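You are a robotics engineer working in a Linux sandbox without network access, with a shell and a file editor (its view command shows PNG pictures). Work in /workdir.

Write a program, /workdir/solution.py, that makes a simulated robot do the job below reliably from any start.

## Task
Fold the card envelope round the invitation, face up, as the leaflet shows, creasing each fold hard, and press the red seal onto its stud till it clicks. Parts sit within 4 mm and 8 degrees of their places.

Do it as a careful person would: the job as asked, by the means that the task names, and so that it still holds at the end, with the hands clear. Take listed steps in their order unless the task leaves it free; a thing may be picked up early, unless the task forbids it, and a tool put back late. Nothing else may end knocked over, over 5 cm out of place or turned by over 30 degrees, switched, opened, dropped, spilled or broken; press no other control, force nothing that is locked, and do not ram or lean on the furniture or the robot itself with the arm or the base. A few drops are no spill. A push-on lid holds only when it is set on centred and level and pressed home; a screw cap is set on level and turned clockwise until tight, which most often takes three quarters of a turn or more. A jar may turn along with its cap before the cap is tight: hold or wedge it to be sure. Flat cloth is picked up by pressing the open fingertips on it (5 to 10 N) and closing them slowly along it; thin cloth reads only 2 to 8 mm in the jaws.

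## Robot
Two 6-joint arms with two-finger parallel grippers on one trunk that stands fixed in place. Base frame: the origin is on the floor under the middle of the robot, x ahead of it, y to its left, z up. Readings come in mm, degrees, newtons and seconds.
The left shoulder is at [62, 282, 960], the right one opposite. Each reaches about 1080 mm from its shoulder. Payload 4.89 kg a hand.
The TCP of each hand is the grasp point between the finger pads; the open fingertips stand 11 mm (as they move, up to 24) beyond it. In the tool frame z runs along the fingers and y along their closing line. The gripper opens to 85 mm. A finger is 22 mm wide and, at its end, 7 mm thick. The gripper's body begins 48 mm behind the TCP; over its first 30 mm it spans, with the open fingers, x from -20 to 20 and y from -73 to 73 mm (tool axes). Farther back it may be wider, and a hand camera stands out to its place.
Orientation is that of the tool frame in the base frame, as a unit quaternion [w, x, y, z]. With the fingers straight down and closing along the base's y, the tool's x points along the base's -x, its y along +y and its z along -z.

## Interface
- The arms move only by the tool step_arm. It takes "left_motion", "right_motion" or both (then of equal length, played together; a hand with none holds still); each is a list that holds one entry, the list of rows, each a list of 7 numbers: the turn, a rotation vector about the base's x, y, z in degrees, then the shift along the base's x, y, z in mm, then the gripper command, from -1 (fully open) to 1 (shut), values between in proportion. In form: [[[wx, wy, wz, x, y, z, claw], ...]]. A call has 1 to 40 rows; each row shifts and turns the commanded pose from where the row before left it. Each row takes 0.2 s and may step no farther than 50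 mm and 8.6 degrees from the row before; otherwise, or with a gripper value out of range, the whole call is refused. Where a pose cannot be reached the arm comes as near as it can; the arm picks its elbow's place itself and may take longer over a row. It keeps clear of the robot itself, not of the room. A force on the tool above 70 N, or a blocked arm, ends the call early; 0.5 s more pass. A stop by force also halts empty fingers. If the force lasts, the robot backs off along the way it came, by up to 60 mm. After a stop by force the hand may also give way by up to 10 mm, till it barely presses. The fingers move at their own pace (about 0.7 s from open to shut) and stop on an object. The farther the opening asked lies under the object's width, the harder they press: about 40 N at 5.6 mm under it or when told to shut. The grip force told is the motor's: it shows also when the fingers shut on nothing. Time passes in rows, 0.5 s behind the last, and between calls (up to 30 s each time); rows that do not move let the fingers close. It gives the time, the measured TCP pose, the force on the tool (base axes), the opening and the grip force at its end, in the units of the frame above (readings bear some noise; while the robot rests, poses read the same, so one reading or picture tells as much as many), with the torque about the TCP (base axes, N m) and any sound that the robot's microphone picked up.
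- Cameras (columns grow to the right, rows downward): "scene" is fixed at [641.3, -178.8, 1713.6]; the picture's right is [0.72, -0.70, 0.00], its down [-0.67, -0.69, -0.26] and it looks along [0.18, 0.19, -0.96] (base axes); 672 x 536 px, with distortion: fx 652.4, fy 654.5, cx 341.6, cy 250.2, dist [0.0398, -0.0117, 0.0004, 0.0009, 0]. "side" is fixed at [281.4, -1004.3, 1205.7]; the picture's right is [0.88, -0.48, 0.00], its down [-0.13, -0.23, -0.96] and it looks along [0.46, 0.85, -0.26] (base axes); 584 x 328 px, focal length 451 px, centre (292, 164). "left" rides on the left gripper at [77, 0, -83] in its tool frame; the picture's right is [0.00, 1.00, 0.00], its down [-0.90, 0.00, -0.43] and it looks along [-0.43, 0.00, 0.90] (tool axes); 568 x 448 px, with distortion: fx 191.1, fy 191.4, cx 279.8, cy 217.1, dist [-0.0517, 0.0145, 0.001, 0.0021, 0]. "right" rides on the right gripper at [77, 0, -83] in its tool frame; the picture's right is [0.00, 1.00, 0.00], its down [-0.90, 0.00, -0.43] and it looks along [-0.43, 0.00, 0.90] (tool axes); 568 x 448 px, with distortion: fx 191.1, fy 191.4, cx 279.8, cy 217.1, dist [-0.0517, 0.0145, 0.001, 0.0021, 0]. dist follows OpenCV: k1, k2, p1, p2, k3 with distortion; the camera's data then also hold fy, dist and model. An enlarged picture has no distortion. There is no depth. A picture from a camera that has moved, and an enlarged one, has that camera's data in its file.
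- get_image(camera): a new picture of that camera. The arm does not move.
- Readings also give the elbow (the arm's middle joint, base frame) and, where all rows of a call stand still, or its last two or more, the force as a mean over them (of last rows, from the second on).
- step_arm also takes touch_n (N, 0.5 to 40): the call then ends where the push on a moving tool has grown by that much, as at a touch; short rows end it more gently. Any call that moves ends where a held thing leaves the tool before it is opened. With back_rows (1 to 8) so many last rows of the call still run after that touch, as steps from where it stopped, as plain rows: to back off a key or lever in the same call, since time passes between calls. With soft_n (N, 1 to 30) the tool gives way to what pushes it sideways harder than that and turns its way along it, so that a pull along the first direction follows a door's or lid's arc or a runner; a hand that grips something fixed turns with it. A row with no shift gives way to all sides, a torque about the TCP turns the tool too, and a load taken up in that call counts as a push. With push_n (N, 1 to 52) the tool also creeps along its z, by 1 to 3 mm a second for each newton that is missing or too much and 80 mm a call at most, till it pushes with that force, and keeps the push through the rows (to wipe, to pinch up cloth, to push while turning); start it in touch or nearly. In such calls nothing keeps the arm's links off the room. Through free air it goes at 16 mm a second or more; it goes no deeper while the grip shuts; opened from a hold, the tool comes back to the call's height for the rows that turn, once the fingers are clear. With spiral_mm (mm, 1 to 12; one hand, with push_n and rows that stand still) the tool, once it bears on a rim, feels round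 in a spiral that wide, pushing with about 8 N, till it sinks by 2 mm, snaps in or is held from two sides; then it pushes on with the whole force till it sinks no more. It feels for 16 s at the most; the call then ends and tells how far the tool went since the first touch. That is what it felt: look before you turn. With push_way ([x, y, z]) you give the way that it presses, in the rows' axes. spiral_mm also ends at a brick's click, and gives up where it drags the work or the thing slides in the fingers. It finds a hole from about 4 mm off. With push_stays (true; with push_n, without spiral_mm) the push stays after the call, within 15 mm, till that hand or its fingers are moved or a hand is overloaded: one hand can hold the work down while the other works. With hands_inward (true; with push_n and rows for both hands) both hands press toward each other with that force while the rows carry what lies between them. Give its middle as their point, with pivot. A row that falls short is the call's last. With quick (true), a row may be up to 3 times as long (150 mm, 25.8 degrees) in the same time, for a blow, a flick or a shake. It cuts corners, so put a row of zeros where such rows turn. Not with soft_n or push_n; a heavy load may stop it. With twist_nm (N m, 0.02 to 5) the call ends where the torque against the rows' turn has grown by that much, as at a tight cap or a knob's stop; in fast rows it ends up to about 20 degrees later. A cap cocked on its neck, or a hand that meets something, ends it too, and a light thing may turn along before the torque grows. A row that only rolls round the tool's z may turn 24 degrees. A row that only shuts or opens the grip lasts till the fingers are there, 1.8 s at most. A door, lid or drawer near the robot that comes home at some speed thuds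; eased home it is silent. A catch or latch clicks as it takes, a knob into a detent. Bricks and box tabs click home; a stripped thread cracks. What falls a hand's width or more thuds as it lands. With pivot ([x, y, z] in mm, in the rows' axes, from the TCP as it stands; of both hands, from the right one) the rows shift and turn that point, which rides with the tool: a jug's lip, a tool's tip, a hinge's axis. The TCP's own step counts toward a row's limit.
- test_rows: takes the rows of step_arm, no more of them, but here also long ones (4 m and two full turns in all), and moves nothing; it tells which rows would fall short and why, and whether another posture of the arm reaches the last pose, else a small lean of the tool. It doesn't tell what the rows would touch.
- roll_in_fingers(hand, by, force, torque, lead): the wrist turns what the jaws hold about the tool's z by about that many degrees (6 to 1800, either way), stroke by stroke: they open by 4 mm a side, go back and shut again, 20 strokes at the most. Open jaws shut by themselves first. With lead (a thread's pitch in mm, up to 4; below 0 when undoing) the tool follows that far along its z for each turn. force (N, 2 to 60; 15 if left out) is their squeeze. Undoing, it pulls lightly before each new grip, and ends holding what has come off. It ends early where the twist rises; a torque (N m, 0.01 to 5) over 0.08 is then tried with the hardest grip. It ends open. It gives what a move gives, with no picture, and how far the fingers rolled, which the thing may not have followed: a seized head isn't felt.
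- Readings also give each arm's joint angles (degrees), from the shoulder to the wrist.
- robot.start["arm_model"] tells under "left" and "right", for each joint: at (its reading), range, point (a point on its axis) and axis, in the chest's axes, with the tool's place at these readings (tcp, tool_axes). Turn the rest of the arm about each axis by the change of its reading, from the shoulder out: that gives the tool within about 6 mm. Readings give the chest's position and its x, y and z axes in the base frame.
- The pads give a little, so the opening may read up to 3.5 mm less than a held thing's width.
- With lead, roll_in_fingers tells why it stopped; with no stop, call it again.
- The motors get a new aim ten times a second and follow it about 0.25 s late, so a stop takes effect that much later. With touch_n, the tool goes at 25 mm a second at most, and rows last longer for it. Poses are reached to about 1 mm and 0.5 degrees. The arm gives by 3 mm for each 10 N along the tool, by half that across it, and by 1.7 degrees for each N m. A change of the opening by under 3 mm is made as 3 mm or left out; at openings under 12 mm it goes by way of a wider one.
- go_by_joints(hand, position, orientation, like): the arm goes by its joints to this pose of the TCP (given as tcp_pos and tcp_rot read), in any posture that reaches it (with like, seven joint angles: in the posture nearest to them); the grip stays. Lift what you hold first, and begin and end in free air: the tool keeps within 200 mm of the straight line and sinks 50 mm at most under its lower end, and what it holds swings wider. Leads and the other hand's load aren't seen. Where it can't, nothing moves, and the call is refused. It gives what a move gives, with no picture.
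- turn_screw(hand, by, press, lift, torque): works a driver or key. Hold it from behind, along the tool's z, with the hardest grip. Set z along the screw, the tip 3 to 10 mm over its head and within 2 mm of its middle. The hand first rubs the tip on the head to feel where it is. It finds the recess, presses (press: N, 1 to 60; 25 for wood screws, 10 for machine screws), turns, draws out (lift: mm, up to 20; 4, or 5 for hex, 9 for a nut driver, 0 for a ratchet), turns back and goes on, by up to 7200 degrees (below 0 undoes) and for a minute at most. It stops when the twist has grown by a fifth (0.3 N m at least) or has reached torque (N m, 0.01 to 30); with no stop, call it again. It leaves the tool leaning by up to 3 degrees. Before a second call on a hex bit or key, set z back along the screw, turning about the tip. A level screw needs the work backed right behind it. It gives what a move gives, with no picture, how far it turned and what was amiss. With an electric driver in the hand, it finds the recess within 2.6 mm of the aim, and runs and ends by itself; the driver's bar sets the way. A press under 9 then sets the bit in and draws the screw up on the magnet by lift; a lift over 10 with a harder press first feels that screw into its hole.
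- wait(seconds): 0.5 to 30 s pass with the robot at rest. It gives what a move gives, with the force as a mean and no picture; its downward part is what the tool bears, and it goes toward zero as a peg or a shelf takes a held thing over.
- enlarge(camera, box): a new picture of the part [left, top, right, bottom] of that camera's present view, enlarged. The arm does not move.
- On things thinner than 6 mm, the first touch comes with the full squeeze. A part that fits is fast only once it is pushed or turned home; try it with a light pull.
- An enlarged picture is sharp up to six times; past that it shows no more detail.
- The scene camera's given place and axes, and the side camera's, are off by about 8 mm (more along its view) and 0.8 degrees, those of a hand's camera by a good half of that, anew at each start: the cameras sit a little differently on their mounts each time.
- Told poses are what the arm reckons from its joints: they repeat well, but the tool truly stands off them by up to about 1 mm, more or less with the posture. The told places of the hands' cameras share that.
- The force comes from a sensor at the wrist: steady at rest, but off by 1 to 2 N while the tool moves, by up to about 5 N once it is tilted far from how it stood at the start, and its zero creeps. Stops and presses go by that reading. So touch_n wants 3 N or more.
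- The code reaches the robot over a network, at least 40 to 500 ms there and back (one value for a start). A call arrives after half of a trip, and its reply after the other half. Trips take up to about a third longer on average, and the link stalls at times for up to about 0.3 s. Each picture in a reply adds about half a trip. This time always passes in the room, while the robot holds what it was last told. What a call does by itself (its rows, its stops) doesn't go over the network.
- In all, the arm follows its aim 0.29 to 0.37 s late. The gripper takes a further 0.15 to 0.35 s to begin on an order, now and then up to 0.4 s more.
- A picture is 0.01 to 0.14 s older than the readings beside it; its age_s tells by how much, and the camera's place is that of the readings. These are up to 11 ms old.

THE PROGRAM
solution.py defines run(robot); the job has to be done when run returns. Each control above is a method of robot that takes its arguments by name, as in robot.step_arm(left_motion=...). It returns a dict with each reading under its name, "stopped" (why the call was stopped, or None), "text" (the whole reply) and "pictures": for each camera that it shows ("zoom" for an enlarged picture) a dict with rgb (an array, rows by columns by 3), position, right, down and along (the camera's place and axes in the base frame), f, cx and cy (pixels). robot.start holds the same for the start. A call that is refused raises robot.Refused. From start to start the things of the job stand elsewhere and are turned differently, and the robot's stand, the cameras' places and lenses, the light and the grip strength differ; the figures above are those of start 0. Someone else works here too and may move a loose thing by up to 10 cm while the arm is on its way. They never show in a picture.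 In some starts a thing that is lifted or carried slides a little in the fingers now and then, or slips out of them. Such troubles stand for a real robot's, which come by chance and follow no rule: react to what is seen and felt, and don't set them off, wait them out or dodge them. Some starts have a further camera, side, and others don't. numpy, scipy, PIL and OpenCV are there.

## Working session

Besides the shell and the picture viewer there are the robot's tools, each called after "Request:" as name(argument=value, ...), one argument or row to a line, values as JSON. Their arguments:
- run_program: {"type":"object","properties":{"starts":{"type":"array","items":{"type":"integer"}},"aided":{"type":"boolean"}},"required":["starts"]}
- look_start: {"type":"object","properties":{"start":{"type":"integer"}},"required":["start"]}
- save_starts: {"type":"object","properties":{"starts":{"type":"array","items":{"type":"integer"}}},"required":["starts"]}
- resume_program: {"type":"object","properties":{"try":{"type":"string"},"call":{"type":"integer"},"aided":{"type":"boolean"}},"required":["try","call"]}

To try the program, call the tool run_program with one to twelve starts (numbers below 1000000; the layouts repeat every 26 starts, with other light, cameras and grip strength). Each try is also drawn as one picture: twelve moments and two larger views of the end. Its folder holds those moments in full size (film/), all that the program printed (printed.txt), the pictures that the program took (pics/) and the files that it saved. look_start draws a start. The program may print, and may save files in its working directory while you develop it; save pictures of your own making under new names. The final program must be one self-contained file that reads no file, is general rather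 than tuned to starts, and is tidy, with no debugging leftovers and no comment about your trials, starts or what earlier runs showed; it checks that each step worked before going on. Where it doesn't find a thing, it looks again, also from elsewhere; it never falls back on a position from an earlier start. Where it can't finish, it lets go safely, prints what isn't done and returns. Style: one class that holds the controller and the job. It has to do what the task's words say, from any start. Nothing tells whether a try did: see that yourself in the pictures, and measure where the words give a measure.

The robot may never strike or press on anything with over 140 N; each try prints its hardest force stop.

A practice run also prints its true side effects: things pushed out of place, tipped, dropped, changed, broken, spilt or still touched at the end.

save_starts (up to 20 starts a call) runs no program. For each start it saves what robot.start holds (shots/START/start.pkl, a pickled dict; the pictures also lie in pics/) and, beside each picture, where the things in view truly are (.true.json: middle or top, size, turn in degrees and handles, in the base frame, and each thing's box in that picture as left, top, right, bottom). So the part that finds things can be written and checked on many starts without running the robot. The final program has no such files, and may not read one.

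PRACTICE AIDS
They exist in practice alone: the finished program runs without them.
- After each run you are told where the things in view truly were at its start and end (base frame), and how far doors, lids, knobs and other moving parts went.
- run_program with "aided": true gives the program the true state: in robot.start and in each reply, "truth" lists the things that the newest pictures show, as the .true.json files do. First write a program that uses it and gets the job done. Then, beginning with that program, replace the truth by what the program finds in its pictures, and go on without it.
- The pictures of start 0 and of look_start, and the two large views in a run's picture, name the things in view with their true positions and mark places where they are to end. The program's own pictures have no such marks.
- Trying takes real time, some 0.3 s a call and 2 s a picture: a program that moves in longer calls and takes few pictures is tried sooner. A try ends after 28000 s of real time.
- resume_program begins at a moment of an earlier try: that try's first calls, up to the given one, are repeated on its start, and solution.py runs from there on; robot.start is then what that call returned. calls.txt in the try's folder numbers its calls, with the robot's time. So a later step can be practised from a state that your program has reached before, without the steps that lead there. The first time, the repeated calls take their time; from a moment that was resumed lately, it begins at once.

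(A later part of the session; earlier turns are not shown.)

View /workdir/view/sc0.png

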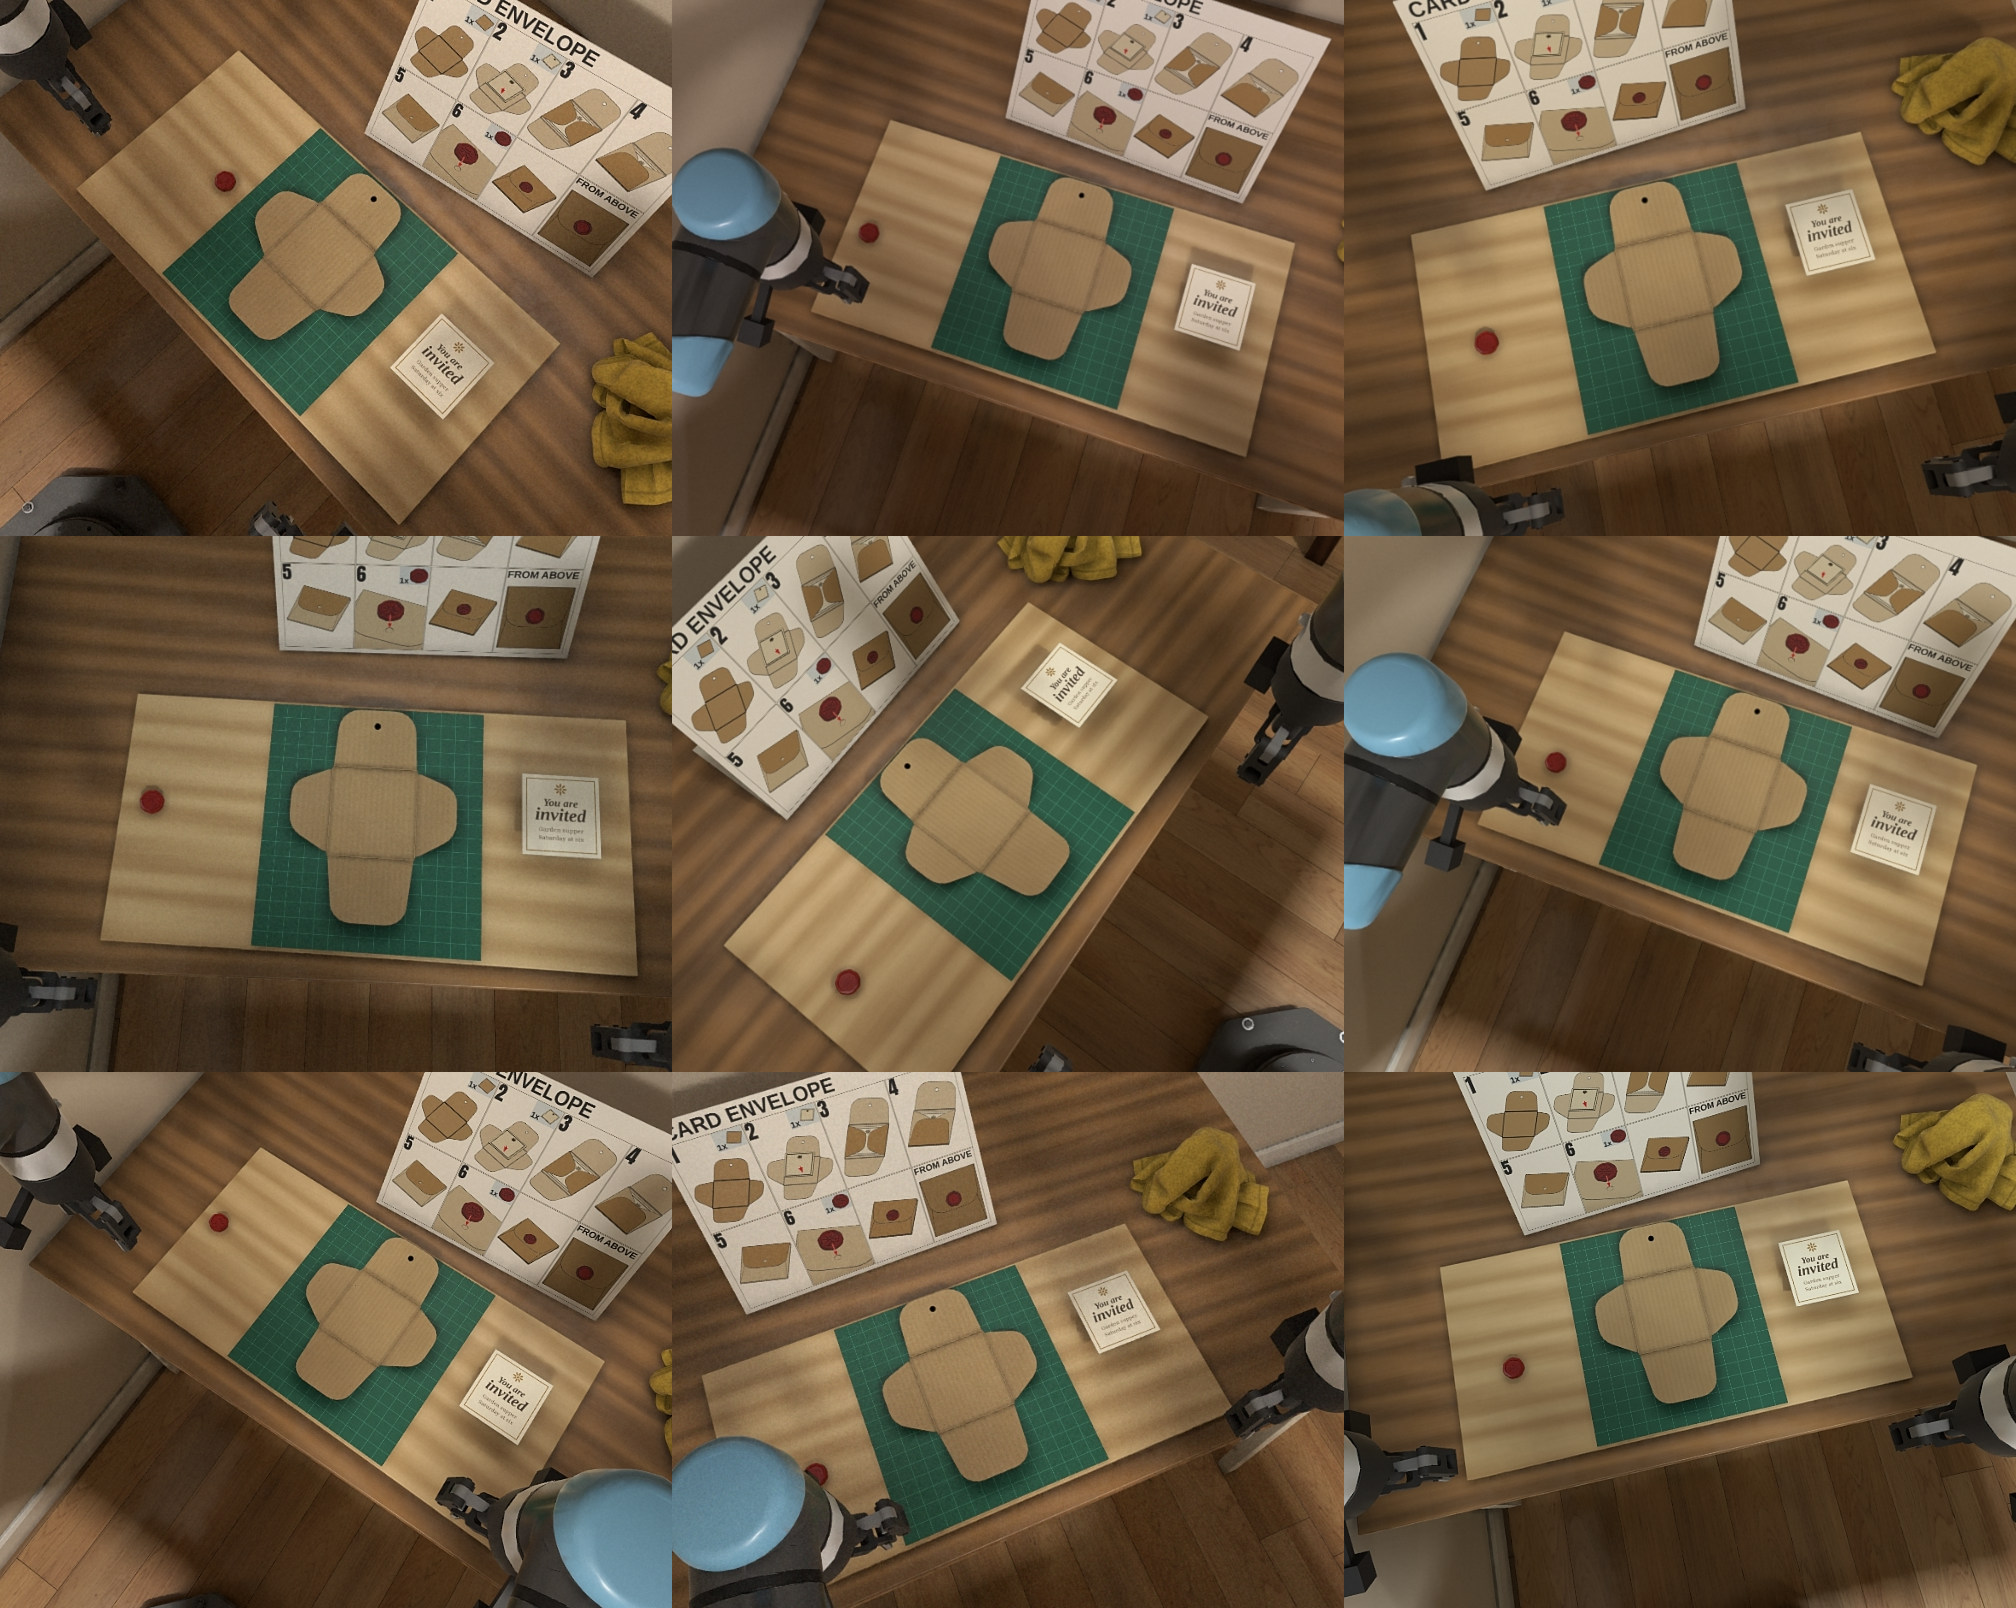

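```bash
cd /workdir; cat > solution.py <<'E'
import numpy as np, json
from PIL import Image
def proj(p,X):
    d=np.array(X,float)-p['position']; z=d@p['along']
    return np.array([p['cx']+p['f']*(d@p['right'])/z,p['cy']+p['f']*(d@p['down'])/z])
def run(robot):
    s=robot.start
    P=s['pictures']
    def z(cam,X,r,name):
        u,v=proj(P[cam],X)
        o=robot.enlarge(camera=cam,box=[int(u-r),int(v-r*0.8),int(u+r),int(v+r*0.8)])
        print(name,o['text'],{k:(v if k!='rgb' else v.shape) for k,v in o['pictures']['zoom'].items()})
        Image.fromarray(o['pictures']['zoom']['rgb']).save(name+'.png')
    o=robot.enlarge(camera='side',box=[325,105,485,230]); Image.fromarray(o['pictures']['zoom']['rgb']).save('leaf_side.png')
    o=robot.enlarge(camera='scene',box=[360,0,672,280]); Image.fromarray(o['pictures']['zoom']['rgb']).save('leaf.png')
    z('side',[805,27,760],70,'env_side')
    z('side',[812,-218,770],50,'inv_side')
    z('scene',[805,27,760],115,'env')
    z('scene',[782,216,753],56,'seal')
    z('left',[782,216,753],48,'seal_l')
    z('left',[800,27,753],85,'env_l')
    z('right',[812,-218,770],50,'inv_r')
E
```

```text
(no output)
```

Request:
run_program(
  starts=[0],
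  aided=true,
)

```text
start 0: the program ran to its end; ended at 4 s after 9 calls; force stops 0; side effects: none; picture: runs/003_start0/film.png
truly, at the start (base frame, mm): card envelope middle [805.0, 27.0, 751.0], turned -89.0 degrees; thick invitation middle [812.0, -218.0, 789.0], turned -89.0 degrees; red seal middle [782.0, 216.0, 753.0], turned -20.0 degrees; card envelope left flap middle [804.0, 109.0, 759.0], turned to 19.9 degrees (shut 180.0, open 0.0); card envelope long flap middle [700.0, 25.0, 761.0], turned to 13.6 degrees (shut 180.0, open 0.0); envelope board middle [787.0, 26.0, 764.0], turned -89.0 degrees; card envelope right flap middle [807.0, -56.0, 759.0], turned to 19.9 degrees (shut 180.0, open 0.0); card envelope top flap middle [906.0, 28.0, 761.0], turned to 14.6 degrees (shut 180.0, open 0.0)
truly, at the end (base frame, mm): card envelope middle [805.0, 27.0, 751.0], turned -89.0 degrees; thick invitation middle [812.0, -218.0, 789.0], turned -89.0 degrees; red seal middle [782.0, 216.0, 753.0], turned -20.0 degrees; card envelope left flap middle [804.0, 109.0, 759.0], turned to 19.9 degrees (shut 180.0, open 0.0); card envelope long flap middle [700.0, 25.0, 761.0], turned to 13.6 degrees (shut 180.0, open 0.0); envelope board middle [787.0, 26.0, 764.0], turned -89.0 degrees; card envelope right flap middle [807.0, -56.0, 759.0], turned to 19.9 degrees (shut 180.0, open 0.0); card envelope top flap middle [906.0, 28.0, 761.0], turned to 14.6 degrees (shut 180.0, open 0.0)
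truly, parts that move: card envelope left flap turns from 180 (shut) to 0 (open) degrees: 19.9 at the start, 19.9 to 19.9 on the way, 19.9 at the end; card envelope long flap turns from 180 (shut) to 0 (open) degrees: 13.6 at the start, 13.6 to 13.6 on the way, 13.6 at the end; card envelope right flap turns from 180 (shut) to 0 (open) degrees: 19.9 at the start, 19.9 to 19.9 on the way, 19.9 at the end; card envelope top flap turns from 180 (shut) to 0 (open) degrees: 14.6 at the start, 14.6 to 14.6 on the way, 14.6 at the end
env_side 2.93 times; it has an f, cx and cy of its own {'position': array([  281.4, -1004.3,  1205.7]), 'right': array([ 0.8778, -0.4791,  0.    ]), 'down': array([-0.1263, -0.2314, -0.9646]), 'along': array([ 0.4621,  0.8467, -0.2636]), 'f': 1319.6, 'cx': 330.1, 'cy': 32.2, 'age_s': 0.098, 'rgb': (328, 584, 3)}
inv_side 4.10 times; it has an f, cx and cy of its own {'position': array([  281.4, -1004.3,  1205.7]), 'right': array([ 0.8778, -0.4791,  0.    ]), 'down': array([-0.1263, -0.2314, -0.9646]), 'along': array([ 0.4621,  0.8467, -0.2636]), 'f': 1847.4, 'cx': 132.1, 'cy': -143.5, 'age_s': 0.066, 'rgb': (328, 584, 3)}
env 2.93 times; it has an f, cx and cy of its own {'position': array([ 641.3, -178.8, 1713.6]), 'right': array([ 0.718, -0.696,  0.   ]), 'down': array([-0.6713, -0.6925, -0.2641]), 'along': array([ 0.1838,  0.1896, -0.9645]), 'f': 1908.6, 'cx': 387.3, 'cy': 272.3, 'age_s': 0.107, 'rgb': (538, 672, 3)}
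seal 6.00 times; it has an f, cx and cy of its own {'position': array([ 641.3, -178.8, 1713.6]), 'right': array([ 0.718, -0.696,  0.   ]), 'down': array([-0.6713, -0.6925, -0.2641]), 'along': array([ 0.1838,  0.1896, -0.9645]), 'f': 3912.9, 'cx': 998.0, 'cy': 705.8, 'age_s': 0.088, 'rgb': (538, 672, 3)}
seal_l 5.73 times; it has an f, cx and cy of its own {'position': array([ 606.3,  296.5, 1118.3]), 'right': array([-3.e-04,  1.e+00, -5.e-04]), 'down': array([9.031e-01, 4.000e-04, 4.295e-01]), 'along': array([ 4.295e-01, -3.000e-04, -9.031e-01]), 'f': 1094.3, 'cx': 504.1, 'cy': 221.3, 'age_s': 0.045, 'rgb': (447, 568, 3)}
env_l 3.13 times; it has an f, cx and cy of its own {'position': array([ 606.3,  296.5, 1118.3]), 'right': array([-3.e-04,  1.e+00, -5.e-04]), 'down': array([9.031e-01, 4.000e-04, 4.295e-01]), 'along': array([ 4.295e-01, -3.000e-04, -9.031e-01]), 'f': 597.4, 'cx': 692.5, 'cy': 198.4, 'age_s': 0.036, 'rgb': (447, 568, 3)}
inv_r 5.46 times; it has an f, cx and cy of its own {'position': array([ 466.2, -252.9, 1108.8]), 'right': array([ 1.e-03,  1.e+00, -5.e-04]), 'down': array([ 9.027e-01, -8.000e-04,  4.302e-01]), 'along': array([ 4.302e-01, -9.000e-04, -9.027e-01]), 'f': 1043.4, 'cx': 205.7, 'cy': -163.0, 'age_s': 0.054, 'rgb': (447, 568, 3)}
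```

```bash
cd /workdir; ls -R runs/003_start0 | head -50; cat runs/003_start0/calls.txt; cat > mont.py <<'E'
import sys
from PIL import Image
def mont(files,out,cols=3,scale=1):
    ims=[Image.open(f).convert('RGB') for f in files]
    if scale!=1: ims=[i.resize((int(i.width*scale),int(i.height*scale)),Image.LANCZOS) for i in ims]
    w=max(i.width for i in ims);h=max(i.height for i in ims)
    rows=(len(ims)+cols-1)//cols
    W=Image.new('RGB',(w*cols,h*rows))
    for j,i in enumerate(ims): W.paste(i,((j%cols)*w,(j//cols)*h))
    W.save(out)
if __name__=='__main__':
    mont(sys.argv[4:],sys.argv[1],int(sys.argv[2]),float(sys.argv[3]))
E
cd runs/003_start0; D=$(dirname $(find . -name leaf.png)); cd $D; python3 /workdir/mont.py /workdir/view/a.png 3 1 leaf.png env.png seal.png leaf_side.png env_side.png inv_side.png seal_l.png env_l.png inv_r.png
```

```text
runs/003_start0:
calls.txt
env.png
env_l.png
env_side.png
film
film.png
inv_r.png
inv_side.png
leaf.png
leaf_side.png
pics
printed.txt
seal.png
seal_l.png
solution.py

runs/003_start0/film:
00_0s.png
01_0s.png
02_0s.png
03_0s.png
04_0s.png
05_0s.png
06_4s.png
07_4s.png
08_4s.png
09_4s.png
10_4s.png
11_4s.png

runs/003_start0/pics:
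000_left.json
000_left.png
000_right.json
000_right.png
000_scene.json
000_scene.png
000_side.json
000_side.png
001_zoom.json
001_zoom.png
002_zoom.json
002_zoom.png
003_zoom.json
003_zoom.png
004_zoom.json
004_zoom.png
005_zoom.json
005_zoom.png
1 0.2 s enlarge
2 0.6 s enlarge
3 1.1 s enlarge
4 1.6 s enlarge
5 2.1 s enlarge
6 2.7 s enlarge
7 3.2 s enlarge
8 3.7 s enlarge
9 4.2 s enlarge
```

View /workdir/view/a.png

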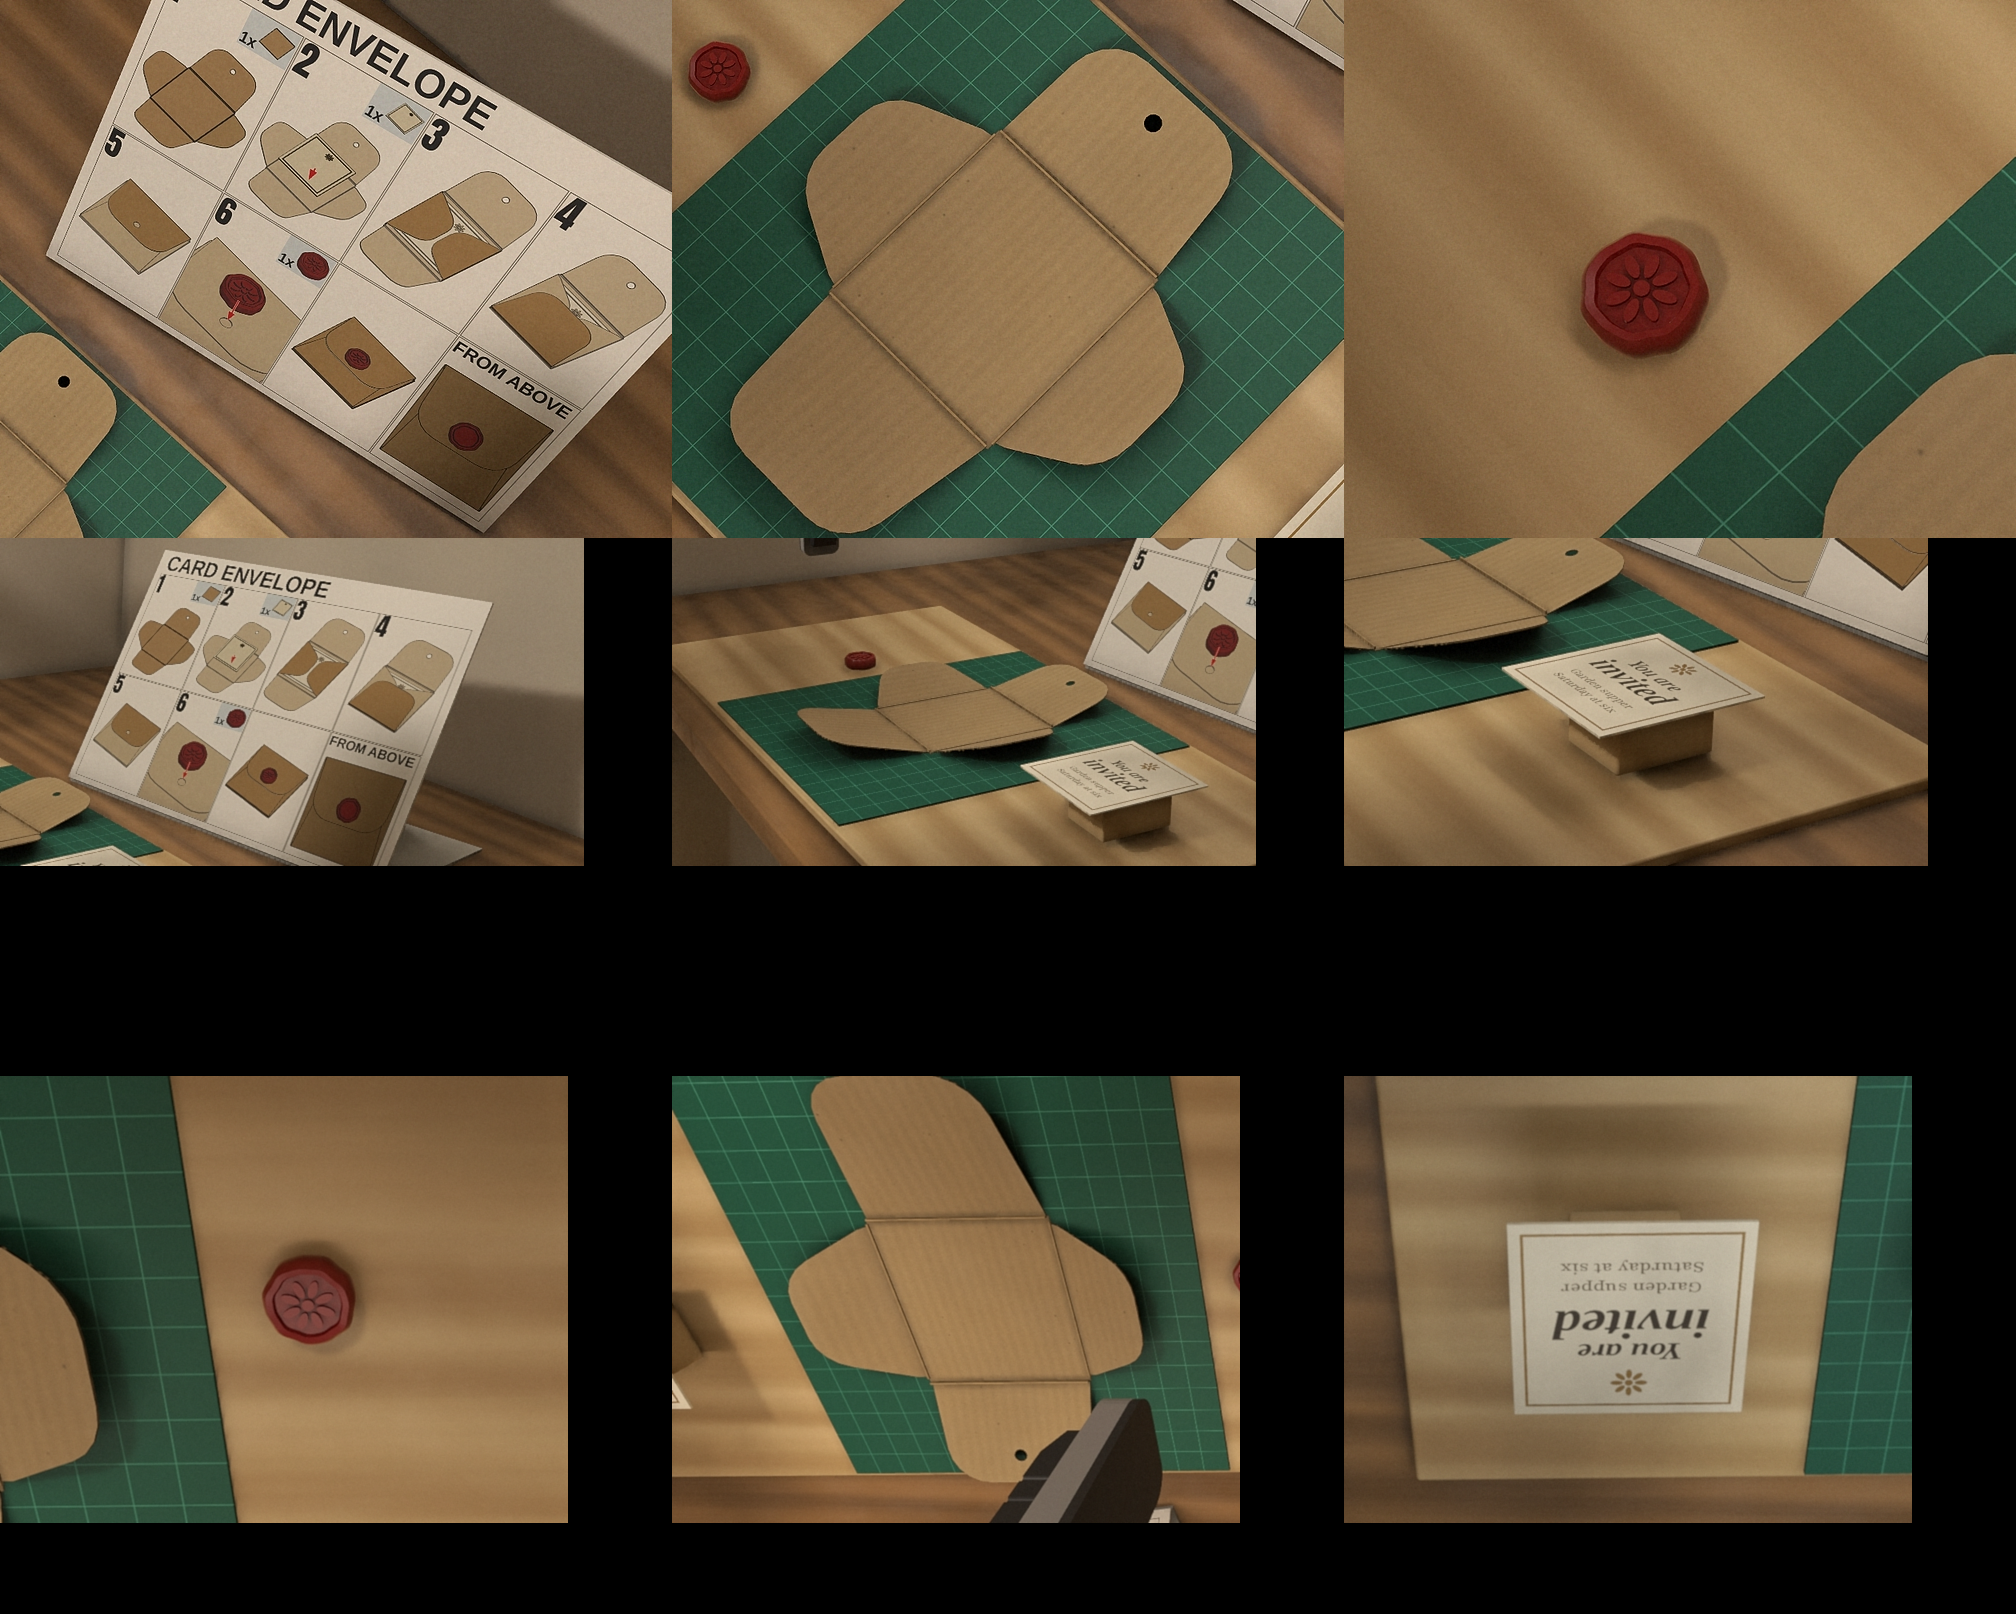

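```bash
cd /workdir; cat > kin.py <<'E'
import pickle, numpy as np
from scipy.spatial.transform import Rotation as Rot
S=pickle.load(open('/workdir/shots/0/start.pkl','rb'))
CH=np.array([0,0,960.])
def fk(h,q,full=False):
    m=S['arm_model'][h]; R=np.eye(3); t=np.zeros(3); pts=[];ax=[]
    for i in range(7):
        a=np.array(m['axis'][i]);p=np.array(m['point'][i])
        pts.append(R@p+t+CH); ax.append(R@a)
        if i==2: continue
        r=Rot.from_rotvec(a/np.linalg.norm(a)*np.radians(q[i]-m['at'][i])).as_matrix()
        t=t+R@(p-r@p); R=R@r
    P=R@np.array(m['tcp'])+t+CH; RR=R@np.array(m['tool_axes']).T
    return (P,RR,np.array(pts),np.array(ax)) if full else (P,RR)
def ik(h,P,R,q0=None,it=60):
    m=S['arm_model'][h]; q=np.array(m['at'] if q0 is None else q0,float); lo,hi=np.array(m['range']).T
    for k in range(it):
        p,r,pts,ax=fk(h,q,True)
        e=np.r_[(P-p)/200,Rot.from_matrix(R@r.T).as_rotvec()]
        if np.linalg.norm(e)<1e-4: break
        J=np.array([np.r_[np.cross(ax[i],p-pts[i])/200,ax[i]] for i in range(7)]).T
        d=J.T@np.linalg.solve(J@J.T+0.002*np.eye(6),e)
        d*=min(1,0.3/np.abs(d).max())
        q=np.clip(q+np.degrees(d),lo,hi)
    return q,np.linalg.norm(P-p),np.degrees(np.linalg.norm(e[3:]))
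def frame(az,lean,roll=0):
    "tool z leans by lean from straight down toward azimuth az; roll 0: y across the lean, camera below/behind"
    D=np.array([[-1,0,0],[0,1,0],[0,0,-1.]])
    return (Rot.from_euler('z',az,degrees=True)*Rot.from_euler('y',-lean,degrees=True)).as_matrix()@D@Rot.from_euler('z',roll,degrees=True).as_matrix()
if __name__=='__main__':
    np.set_printoptions(precision=0,suppress=True)
    for h,P in (('left',[1000,20,760]),('left',[990,75,760]),('left',[920,20,760]),('left',[855,20,760]),('right',[855,143,760]),('right',[855,30,760]),('left',[872,357,755])):
        print(h,P)
        for az in (0,-30,-60,-90) if h=='left' else (0,30,60,90):
            o=[]
            for lean in (0,15,30,45,60,75):
                R=frame(az,lean); q,e,a=ik(h,np.array(P)-24*R[:,2],R); o.append(f'{lean}:{"ok%d"%q[3] if e<1 else "-%d"%e}')
            print('  az',az,*o)
E
python3 kin.py
```

```text
left [1000, 20, 760]
  az 0 0:-411 15:-252 30:ok21 45:ok37 60:ok40 75:ok31
  az -30 0:-429 15:-234 30:ok28 45:ok44 60:ok48 75:ok42
  az -60 0:-429 15:-273 30:ok7 45:ok32 60:ok35 75:ok18
  az -90 0:-429 15:-353 30:-273 45:-241 60:-220 75:-133
left [990, 75, 760]
  az 0 0:-351 15:-58 30:ok38 45:ok50 60:ok52 75:ok45
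  az -30 0:-351 15:-18 30:ok41 45:ok54 60:ok57 75:ok51
  az -60 0:-351 15:-175 30:ok30 45:ok43 60:ok45 75:ok33
  az -90 0:-351 15:-259 30:-142 45:-77 60:-119 75:-72
left [920, 20, 760]
  az 0 0:-192 15:ok34 30:ok53 45:ok61 60:ok62 75:ok56
  az -30 0:-192 15:ok37 30:ok57 45:ok66 60:ok69 75:ok64
  az -60 0:-192 15:ok31 30:ok50 45:ok59 60:ok61 75:ok53
  az -90 0:-192 15:ok10 30:ok28 45:ok36 60:ok39 75:ok37
left [855, 20, 760]
  az 0 0:ok33 15:ok55 30:ok68 45:ok75 60:ok76 75:ok70
  az -30 0:ok33 15:ok58 30:ok72 45:ok80 60:ok82 75:ok78
  az -60 0:ok33 15:ok54 30:ok68 45:ok75 60:ok76 75:ok69
  az -90 0:ok33 15:ok45 30:ok53 45:ok58 60:ok60 75:ok59
right [855, 143, 760]
  az 0 0:-281 15:ok12 30:ok39 45:ok48 60:ok49 75:ok39
  az 30 0:-281 15:ok23 30:ok48 45:ok59 60:ok62 75:ok57
  az 60 0:-281 15:ok19 30:ok45 45:ok56 60:ok58 75:ok51
  az 90 0:-281 15:-101 30:ok26 45:ok37 60:ok40 75:ok31
right [855, 30, 760]
  az 0 0:ok18 15:ok47 30:ok61 45:ok68 60:ok69 75:ok62
  az 30 0:ok18 15:ok50 30:ok66 45:ok75 60:ok77 75:ok73
  az 60 0:ok18 15:ok47 30:ok62 45:ok70 60:ok72 75:ok65
  az 90 0:ok18 15:ok37 30:ok48 45:ok54 60:ok56 75:ok54
left [872, 357, 755]
  az 0 0:ok60 15:ok77 30:ok89 45:ok95 60:ok96 75:ok92
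  az -30 0:ok60 15:ok76 30:ok87 45:ok93 60:ok94 75:ok88
  az -60 0:ok60 15:ok70 30:ok77 45:ok82 60:ok83 75:ok81
  az -90 0:ok60 15:ok61 30:ok60 45:ok57 60:ok52 75:ok39
```

```bash
cd /workdir; cat > lib.py <<'E'
import numpy as np, json, pickle, time
from PIL import Image
from scipy.spatial.transform import Rotation as Rot
np.set_printoptions(precision=1,suppress=True,linewidth=200)
DOWN=np.array([[-1,0,0],[0,1,0],[0,0,-1.]])
def rot(ax,deg):
    ax=np.array(ax,float); return Rot.from_rotvec(ax/np.linalg.norm(ax)*np.radians(deg)).as_matrix()
def frame(az,lean,roll=0):
    return rot([0,0,1],az)@rot([0,1,0],-lean)@DOWN@rot([0,0,1],roll)
def proj(p,X):
    d=np.array(X,float)-p['position']; z=d@p['along']
    return np.array([p['cx']+p['f']*(d@p['right'])/z,p['cy']+p['f']*(d@p['down'])/z])
class D:
    def __init__(s,robot):
        s.r=robot; s.last=robot.start; s.T={}; s.pics={}
        s.claw={h:float(np.clip(1-2*robot.start[h+'_opening']/85,-1,1)) for h in('left','right')}
        s.take(robot.start); s.n=0
    def take(s,o):
        if 'left_tcp_pos' in o: s.last=o
        for t in o.get('truth',[]) if isinstance(o.get('truth',[]),list) else o['truth'].get('things',[]): s.T[t['name']]=t
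        s.pics.update(o.get('pictures',{}))
        return o
    def pose(s,h):
        q=s.last[h+'_tcp_rot']; return np.array(s.last[h+'_tcp_pos']),Rot.from_quat([q[1],q[2],q[3],q[0]]).as_matrix()
    def rows(s,h,way,mm=40,deg=7):
        p,R=s.pose(h); out=[]; c=s.claw[h]
        for w in way:
            P,Q=np.array(w[0],float),w[1]
            if len(w)>2: c=w[2]
            v=Rot.from_matrix(Q@R.T).as_rotvec(degrees=True); d=P-p
            n=max(1,int(np.ceil(max(np.linalg.norm(d)/mm,np.linalg.norm(v)/deg))))
            out+=[[*map(float,v/n),*map(float,d/n),float(c)]]*n; p,R=P,Q
        s.claw[h]=c
        return out
    def go(s,h,way,mm=40,deg=7,still=0,**k):
        rows=s.rows(h,way,mm,deg); rows+=[[0]*6+[s.claw[h]]]*still
        for i in range(0,len(rows),40):
            o=s.take(s.r.step_arm(**{h+'_motion':[rows[i:i+40]]},**k))
            if o['stopped']: break
        return o
    def raw(s,h,rows,**k):
        s.claw[h]=rows[-1][6]
        return s.take(s.r.step_arm(**{h+'_motion':[rows]},**k))
    def grip(s,h,mm):
        return s.raw(h,[[0]*6+[float(np.clip(1-2*mm/85,-1,1))]])
    def say(s,h,tag=''):
        o=s.last; p,R=s.pose(h)
        print(f"{tag} t={o['time_s']:.0f} {h} p={p} F={np.array(o[h+'_wrist_force'])} op={o[h+'_opening']} st={o['stopped']}",o.get('sound',''),s.fl())
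    def fl(s):
        return ' '.join(f"{n[14:-5]}={t['now']}" for n,t in sorted(s.T.items()) if 'flap' in n)+' env=%s %s'%(s.T['card envelope']['centre'],s.T['card envelope']['yaw']) if 'card envelope' in s.T else ''
    def zoom(s,cam,X,mm,name):
        if cam in('left','right'):
            p,R=s.pose(cam); c=dict(position=p+R@[77,0,-83],right=R@[0,1,0],down=R@[-.903,0,-.43],along=R@[-.43,0,.903],f=191,cx=280,cy=217)
        else: c=s.r.start['pictures'].get(cam) or s.pics[cam]
        u,v=proj(c,X); r=mm*c['f']/((np.array(X)-c['position'])@c['along'])
        W,H=dict(scene=(672,536),side=(584,328)).get(cam,(568,448))
        b=[int(max(0,u-r)),int(max(0,v-r*H/W)),int(min(W,u+r)),int(min(H,v+r*H/W))]
        try: o=s.take(s.r.enlarge(camera=cam,box=b))
        except s.r.Refused as e: print('zoom refused',name,e); return
        s.save(o['pictures']['zoom'],name); return o['pictures']['zoom']
    def img(s,cam,name):
        o=s.take(s.r.get_image(camera=cam)); s.save(o['pictures'][cam],name); return o['pictures'][cam]
    def save(s,p,name):
        s.n+=1; name=f'z{s.n:02d}_{name}'
        Image.fromarray(p['rgb']).save(name+'.png'); pickle.dump(({k:v for k,v in p.items() if k!='rgb'},{h:s.pose(h) for h in('left','right')},s.T),open(name+'.pk','wb'))
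    def env(s):
        t=s.T['card envelope']; s.C=np.array(t['centre'],float); s.C[2]=0; s.yaw=t['yaw']+90; s.E=rot([0,0,1],s.yaw)
    def P(s,x,y,z): return s.C+s.E@np.array([x,y,z+750.])
    def F(s,az,lean,roll=0): return frame(az+s.yaw,lean,roll)
    def tip(s,x,y,z,R,off=(0,0,24)): return (s.P(x,y,z)-R@np.array(off,float),R)
E
cat > e1.py <<'E'
def run(robot):
    d=D(robot); d.env()
    print(type(robot.start['truth']))
    R=d.F(0,30)
    o=d.go('left',[d.tip(-150,0,150,R)+(1,)]); print(o['text'],o.keys(),list(o['pictures']))
    d.say('left'); print('want',d.tip(-150,0,150,R)[0])
    R=d.F(0,60)
    d.go('left',[d.tip(-150,0,70,R)]); d.say('left'); print('want',d.tip(-150,0,70,R)[0])
    d.img('left','l'); d.img('side','s')
    d.go('left',[d.tip(-150,0,150,d.F(0,0))]); 
    R=d.F(0,0)
    d.go('left',[d.tip(0,0,20,R)]); d.say('left');print('want',d.tip(0,0,20,R)[0])
    o=d.go('left',[d.tip(0,0,-10,R)],mm=2,touch_n=4); d.say('left','touch'); print(o['text'])
    d.zoom('side',d.P(0,0,40),160,'touch')
    for i in range(2):
        d.raw('left',[[0]*6+[1]]*3); d.say('left','still')
    d.raw('left',[[0]*6+[1]]*5,push_n=15); d.say('left','push15')
    d.raw('left',[[0]*6+[1]]*3); d.say('left','still')
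    d.raw('left',[[0,0,0,0,2,0,1]]*8,push_n=15); d.say('left','drag')
    d.raw('left',[[0,0,0,0,0,25,1]]*6); d.say('left','up')
    d.go('left',[d.tip(-100,250,200,R)])
    d.img('scene','sc'); d.say('left')
    R=d.F(0,60)
    d.go('right',[d.tip(-170,-245,200,R)+(-1,),d.tip(-140,-245,70,R)]); d.say('right')
    d.img('right','r'); d.zoom('right',d.P(0,-245,25),75,'blk')
    d.zoom('side',d.P(0,-245,25),90,'blk_s')
    R=d.F(90,60)
    d.go('right',[d.tip(-140,-300,170,d.F(45,60)),d.tip(0,-400,170,R),d.tip(0,-380,75,R)]); d.say('right')
    d.zoom('right',d.P(0,-245,25),75,'blk2')
E
cat lib.py e1.py > solution.py
```

```text
(no output)
```

Request:
run_program(
  starts=[0],
  aided=true,
)

```text
start 0: the program ran to its end; ended at 38 s after 22 calls; force stops 0; side effects: none; picture: runs/004_start0/film.png
truly, at the start (base frame, mm): card envelope middle [805.0, 27.0, 751.0], turned -89.0 degrees; thick invitation middle [812.0, -218.0, 789.0], turned -89.0 degrees; red seal middle [782.0, 216.0, 753.0], turned -20.0 degrees; card envelope left flap middle [804.0, 109.0, 759.0], turned to 19.9 degrees (shut 180.0, open 0.0); card envelope long flap middle [700.0, 25.0, 761.0], turned to 13.6 degrees (shut 180.0, open 0.0); envelope board middle [787.0, 26.0, 764.0], turned -89.0 degrees; card envelope right flap middle [807.0, -56.0, 759.0], turned to 19.9 degrees (shut 180.0, open 0.0); card envelope top flap middle [906.0, 28.0, 761.0], turned to 14.6 degrees (shut 180.0, open 0.0)
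truly, at the end (base frame, mm): card envelope middle [807.0, 41.0, 751.0], turned -89.0 degrees; thick invitation middle [812.0, -218.0, 789.0], turned -89.0 degrees; red seal middle [782.0, 216.0, 753.0], turned -20.0 degrees; yellow t-shirt middle [979.0, -474.0, 772.0], its own corners (two of the hem, then the upper outer ends) [[974.0, -394.0, 741.0], [983.0, -466.0, 741.0], [881.0, -523.0, 741.0], [1056.0, -419.0, 741.0]], the middle of its top edge [957.0, -557.0, 745.0], 20% lying open; card envelope left flap middle [805.0, 123.0, 760.0], turned to 19.9 degrees (shut 180.0, open 0.0); card envelope long flap middle [701.0, 39.0, 761.0], turned to 13.6 degrees (shut 180.0, open 0.0); card envelope right flap middle [808.0, -42.0, 760.0], turned to 19.9 degrees (shut 180.0, open 0.0); envelope board middle [787.0, 27.0, 764.0], turned -89.0 degrees; card envelope top flap middle [907.0, 42.0, 761.0], turned to 14.6 degrees (shut 180.0, open 0.0); envelope leaflet middle [1134.0, -64.0, 873.0], turned -79.0 degrees
truly, parts that move: card envelope left flap turns from 180 (shut) to 0 (open) degrees: 19.9 at the start, 19.9 to 19.9 on the way, 19.9 at the end; card envelope long flap turns from 180 (shut) to 0 (open) degrees: 13.6 at the start, 13.6 to 13.6 on the way, 13.6 at the end; card envelope right flap turns from 180 (shut) to 0 (open) degrees: 19.9 at the start, 19.9 to 19.9 on the way, 19.9 at the end; card envelope top flap turns from 180 (shut) to 0 (open) degrees: 14.6 at the start, 14.6 to 14.6 on the way, 14.6 at the end
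eft p=[805.2  27.  774.5] F=[-0.3 -0.3  1.3] op=0.0 st=stopped in row 13 (left hand): the force on the tool changed by as much as was asked; the commanded pose now lies on the row's line, as far along as the tool got  left=19.9 long=13.6 right=19.9 top=14.6 env=[805.0, 27.0, 751.0] -89.0
time_s: 13.3
left_tcp_pos: [805.2, 27.0, 774.5]
left_tcp_rot: [-0.001, -0.01, 1.0, -0.001]
left_wrist_force: [-0.3, -0.3, 1.3]
left_wrist_torque: [0.08, 0.01, 0.01]
left_opening: 0.0
left_finger_force: 29.9
left_joint angles: [18.6, 60.6, 0.0, 52.1, 112.6, 89.9, 19.8]
left_elbow: [409.0, 295.0, 1167.9]
right_tcp_pos: [543.5, -254.0, 1026.5]
right_tcp_rot: [0.0, 0.001, 1.0, 0.0]
right_wrist_force: [0.2, 0.1, -0.2]
right_wrist_torque: [-0.01, 0.04, -0.01]
right_opening: 85.3
right_finger_force: 0.1
right_joint angles: [3.8, 2.6, 0.0, 104.6, 107.2, 90.0, 3.9]
right_elbow: [79.0, -411.9, 1385.0]
left joints allow a turn about the tool's z of: [190.0, -150.0]
chest position: [0.1, 0.0, 960.0]
chest axes: [[1.0, 0.0, 0.0], [0.0, 1.0, 0.0], [0.0, 0.0, 1.0]]
stopped in row 13 (left hand): the force on the tool changed by as much as was asked; the commanded pose now lies on the row's line, as far along as the tool got
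still t=15 left p=[805.2  27.  774.5] F=[-0.2 -0.5  0.5] op=0.0 st=None  left=19.9 long=13.6 right=19.9 top=14.6 env=[805.0, 27.0, 751.0] -89.0
still t=17 left p=[805.2  27.  774.5] F=[-0.3 -0.5  0.6] op=0.0 st=None  left=19.9 long=13.6 right=19.9 top=14.6 env=[805.0, 27.0, 751.0] -89.0
push15 t=19 left p=[805.4  27.  774.2] F=[-4.4  1.4 15.2] op=0.0 st=None  left=19.9 long=13.6 right=19.9 top=14.6 env=[805.0, 27.0, 751.0] -89.0
still t=20 left p=[805.5  26.9 774.2] F=[-4.   1.2 15.2] op=0.0 st=None  left=19.9 long=13.6 right=19.9 top=14.6 env=[805.0, 27.0, 751.0] -89.0
drag t=23 left p=[806.5  40.  774.2] F=[-1.4 -6.7 15.8] op=0.0 st=None  left=19.9 long=13.6 right=19.9 top=14.6 env=[807.0, 40.0, 751.0] -89.0
up t=25 left p=[805.1  43.  915.8] F=[-0.5 -0.3 -0.4] op=0.0 st=None  left=19.9 long=13.6 right=19.9 top=14.6 env=[807.0, 41.0, 751.0] -89.0
 t=27 left p=[700.2 275.4 973.9] F=[ 0.  -0.1  0.1] op=0.0 st=None  left=19.9 long=13.6 right=19.9 top=14.6 env=[807.0, 41.0, 751.0] -89.0
 t=31 right p=[ 648.3 -221.4  832. ] F=[-1.5 -0.8  0.4] op=85.3 st=None  left=19.9 long=13.6 right=19.9 top=14.6 env=[807.0, 41.0, 751.0] -89.0
 t=37 right p=[ 812.6 -372.9  837.1] F=[-0.5 -0.2  1.9] op=85.3 st=None  left=19.9 long=13.6 right=19.9 top=14.6 env=[807.0, 41.0, 751.0] -89.0
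```

```bash
cd /workdir/runs/004_start0; head -c 2500 printed.txt | cut -c1-300 | grep -v '^right_\|^left_\|^chest'; python3 /workdir/mont.py /workdir/view/a.png 3 1 z0[12356789]*.png
```

```text
<class 'list'>
time_s: 2.5
left joints allow a turn about the tool's z of: [200.0, -150.0]
 t=2 left p=[642.6  24.4 920.8] F=[-0.5 -0.2 -1.5] op=0.0 st=None  left=19.9 long=13.6 right=19.9 top=14.6 env=[805.0, 27.0, 751.0] -89.0
want [643.   24.2 920.8]
 t=4 left p=[635.   24.3 832.2] F=[-1.4  0.7 -1.5] op=0.0 st=None  left=19.9 long=13.6 right=19.9 top=14.6 env=[805.0, 27.0, 751.0] -89.0
want [634.2  24.  832. ]
 t=10 left p=[805.   27.3 793.4] F=[0.  0.7 0.6] op=0.0 st=None  left=19.9 long=13.6 right=19.9 top=14.6 env=[805.0, 27.0, 751.0] -89.0
want [805.  27. 794.]
touch t=13 left p=[805.2  27.  774.5] F=[-0.3 -0.3  1.3] op=0.0 st=stopped in row 13 (left hand): the force on the tool changed by as much as was asked; the commanded pose now lies on the row's line, as far along as the tool got  left=19.9 long=13.6 right=19.9 top=14.6 env=[805.0, 27.0, 751.0] -89.0
time_s: 13.3
r
```

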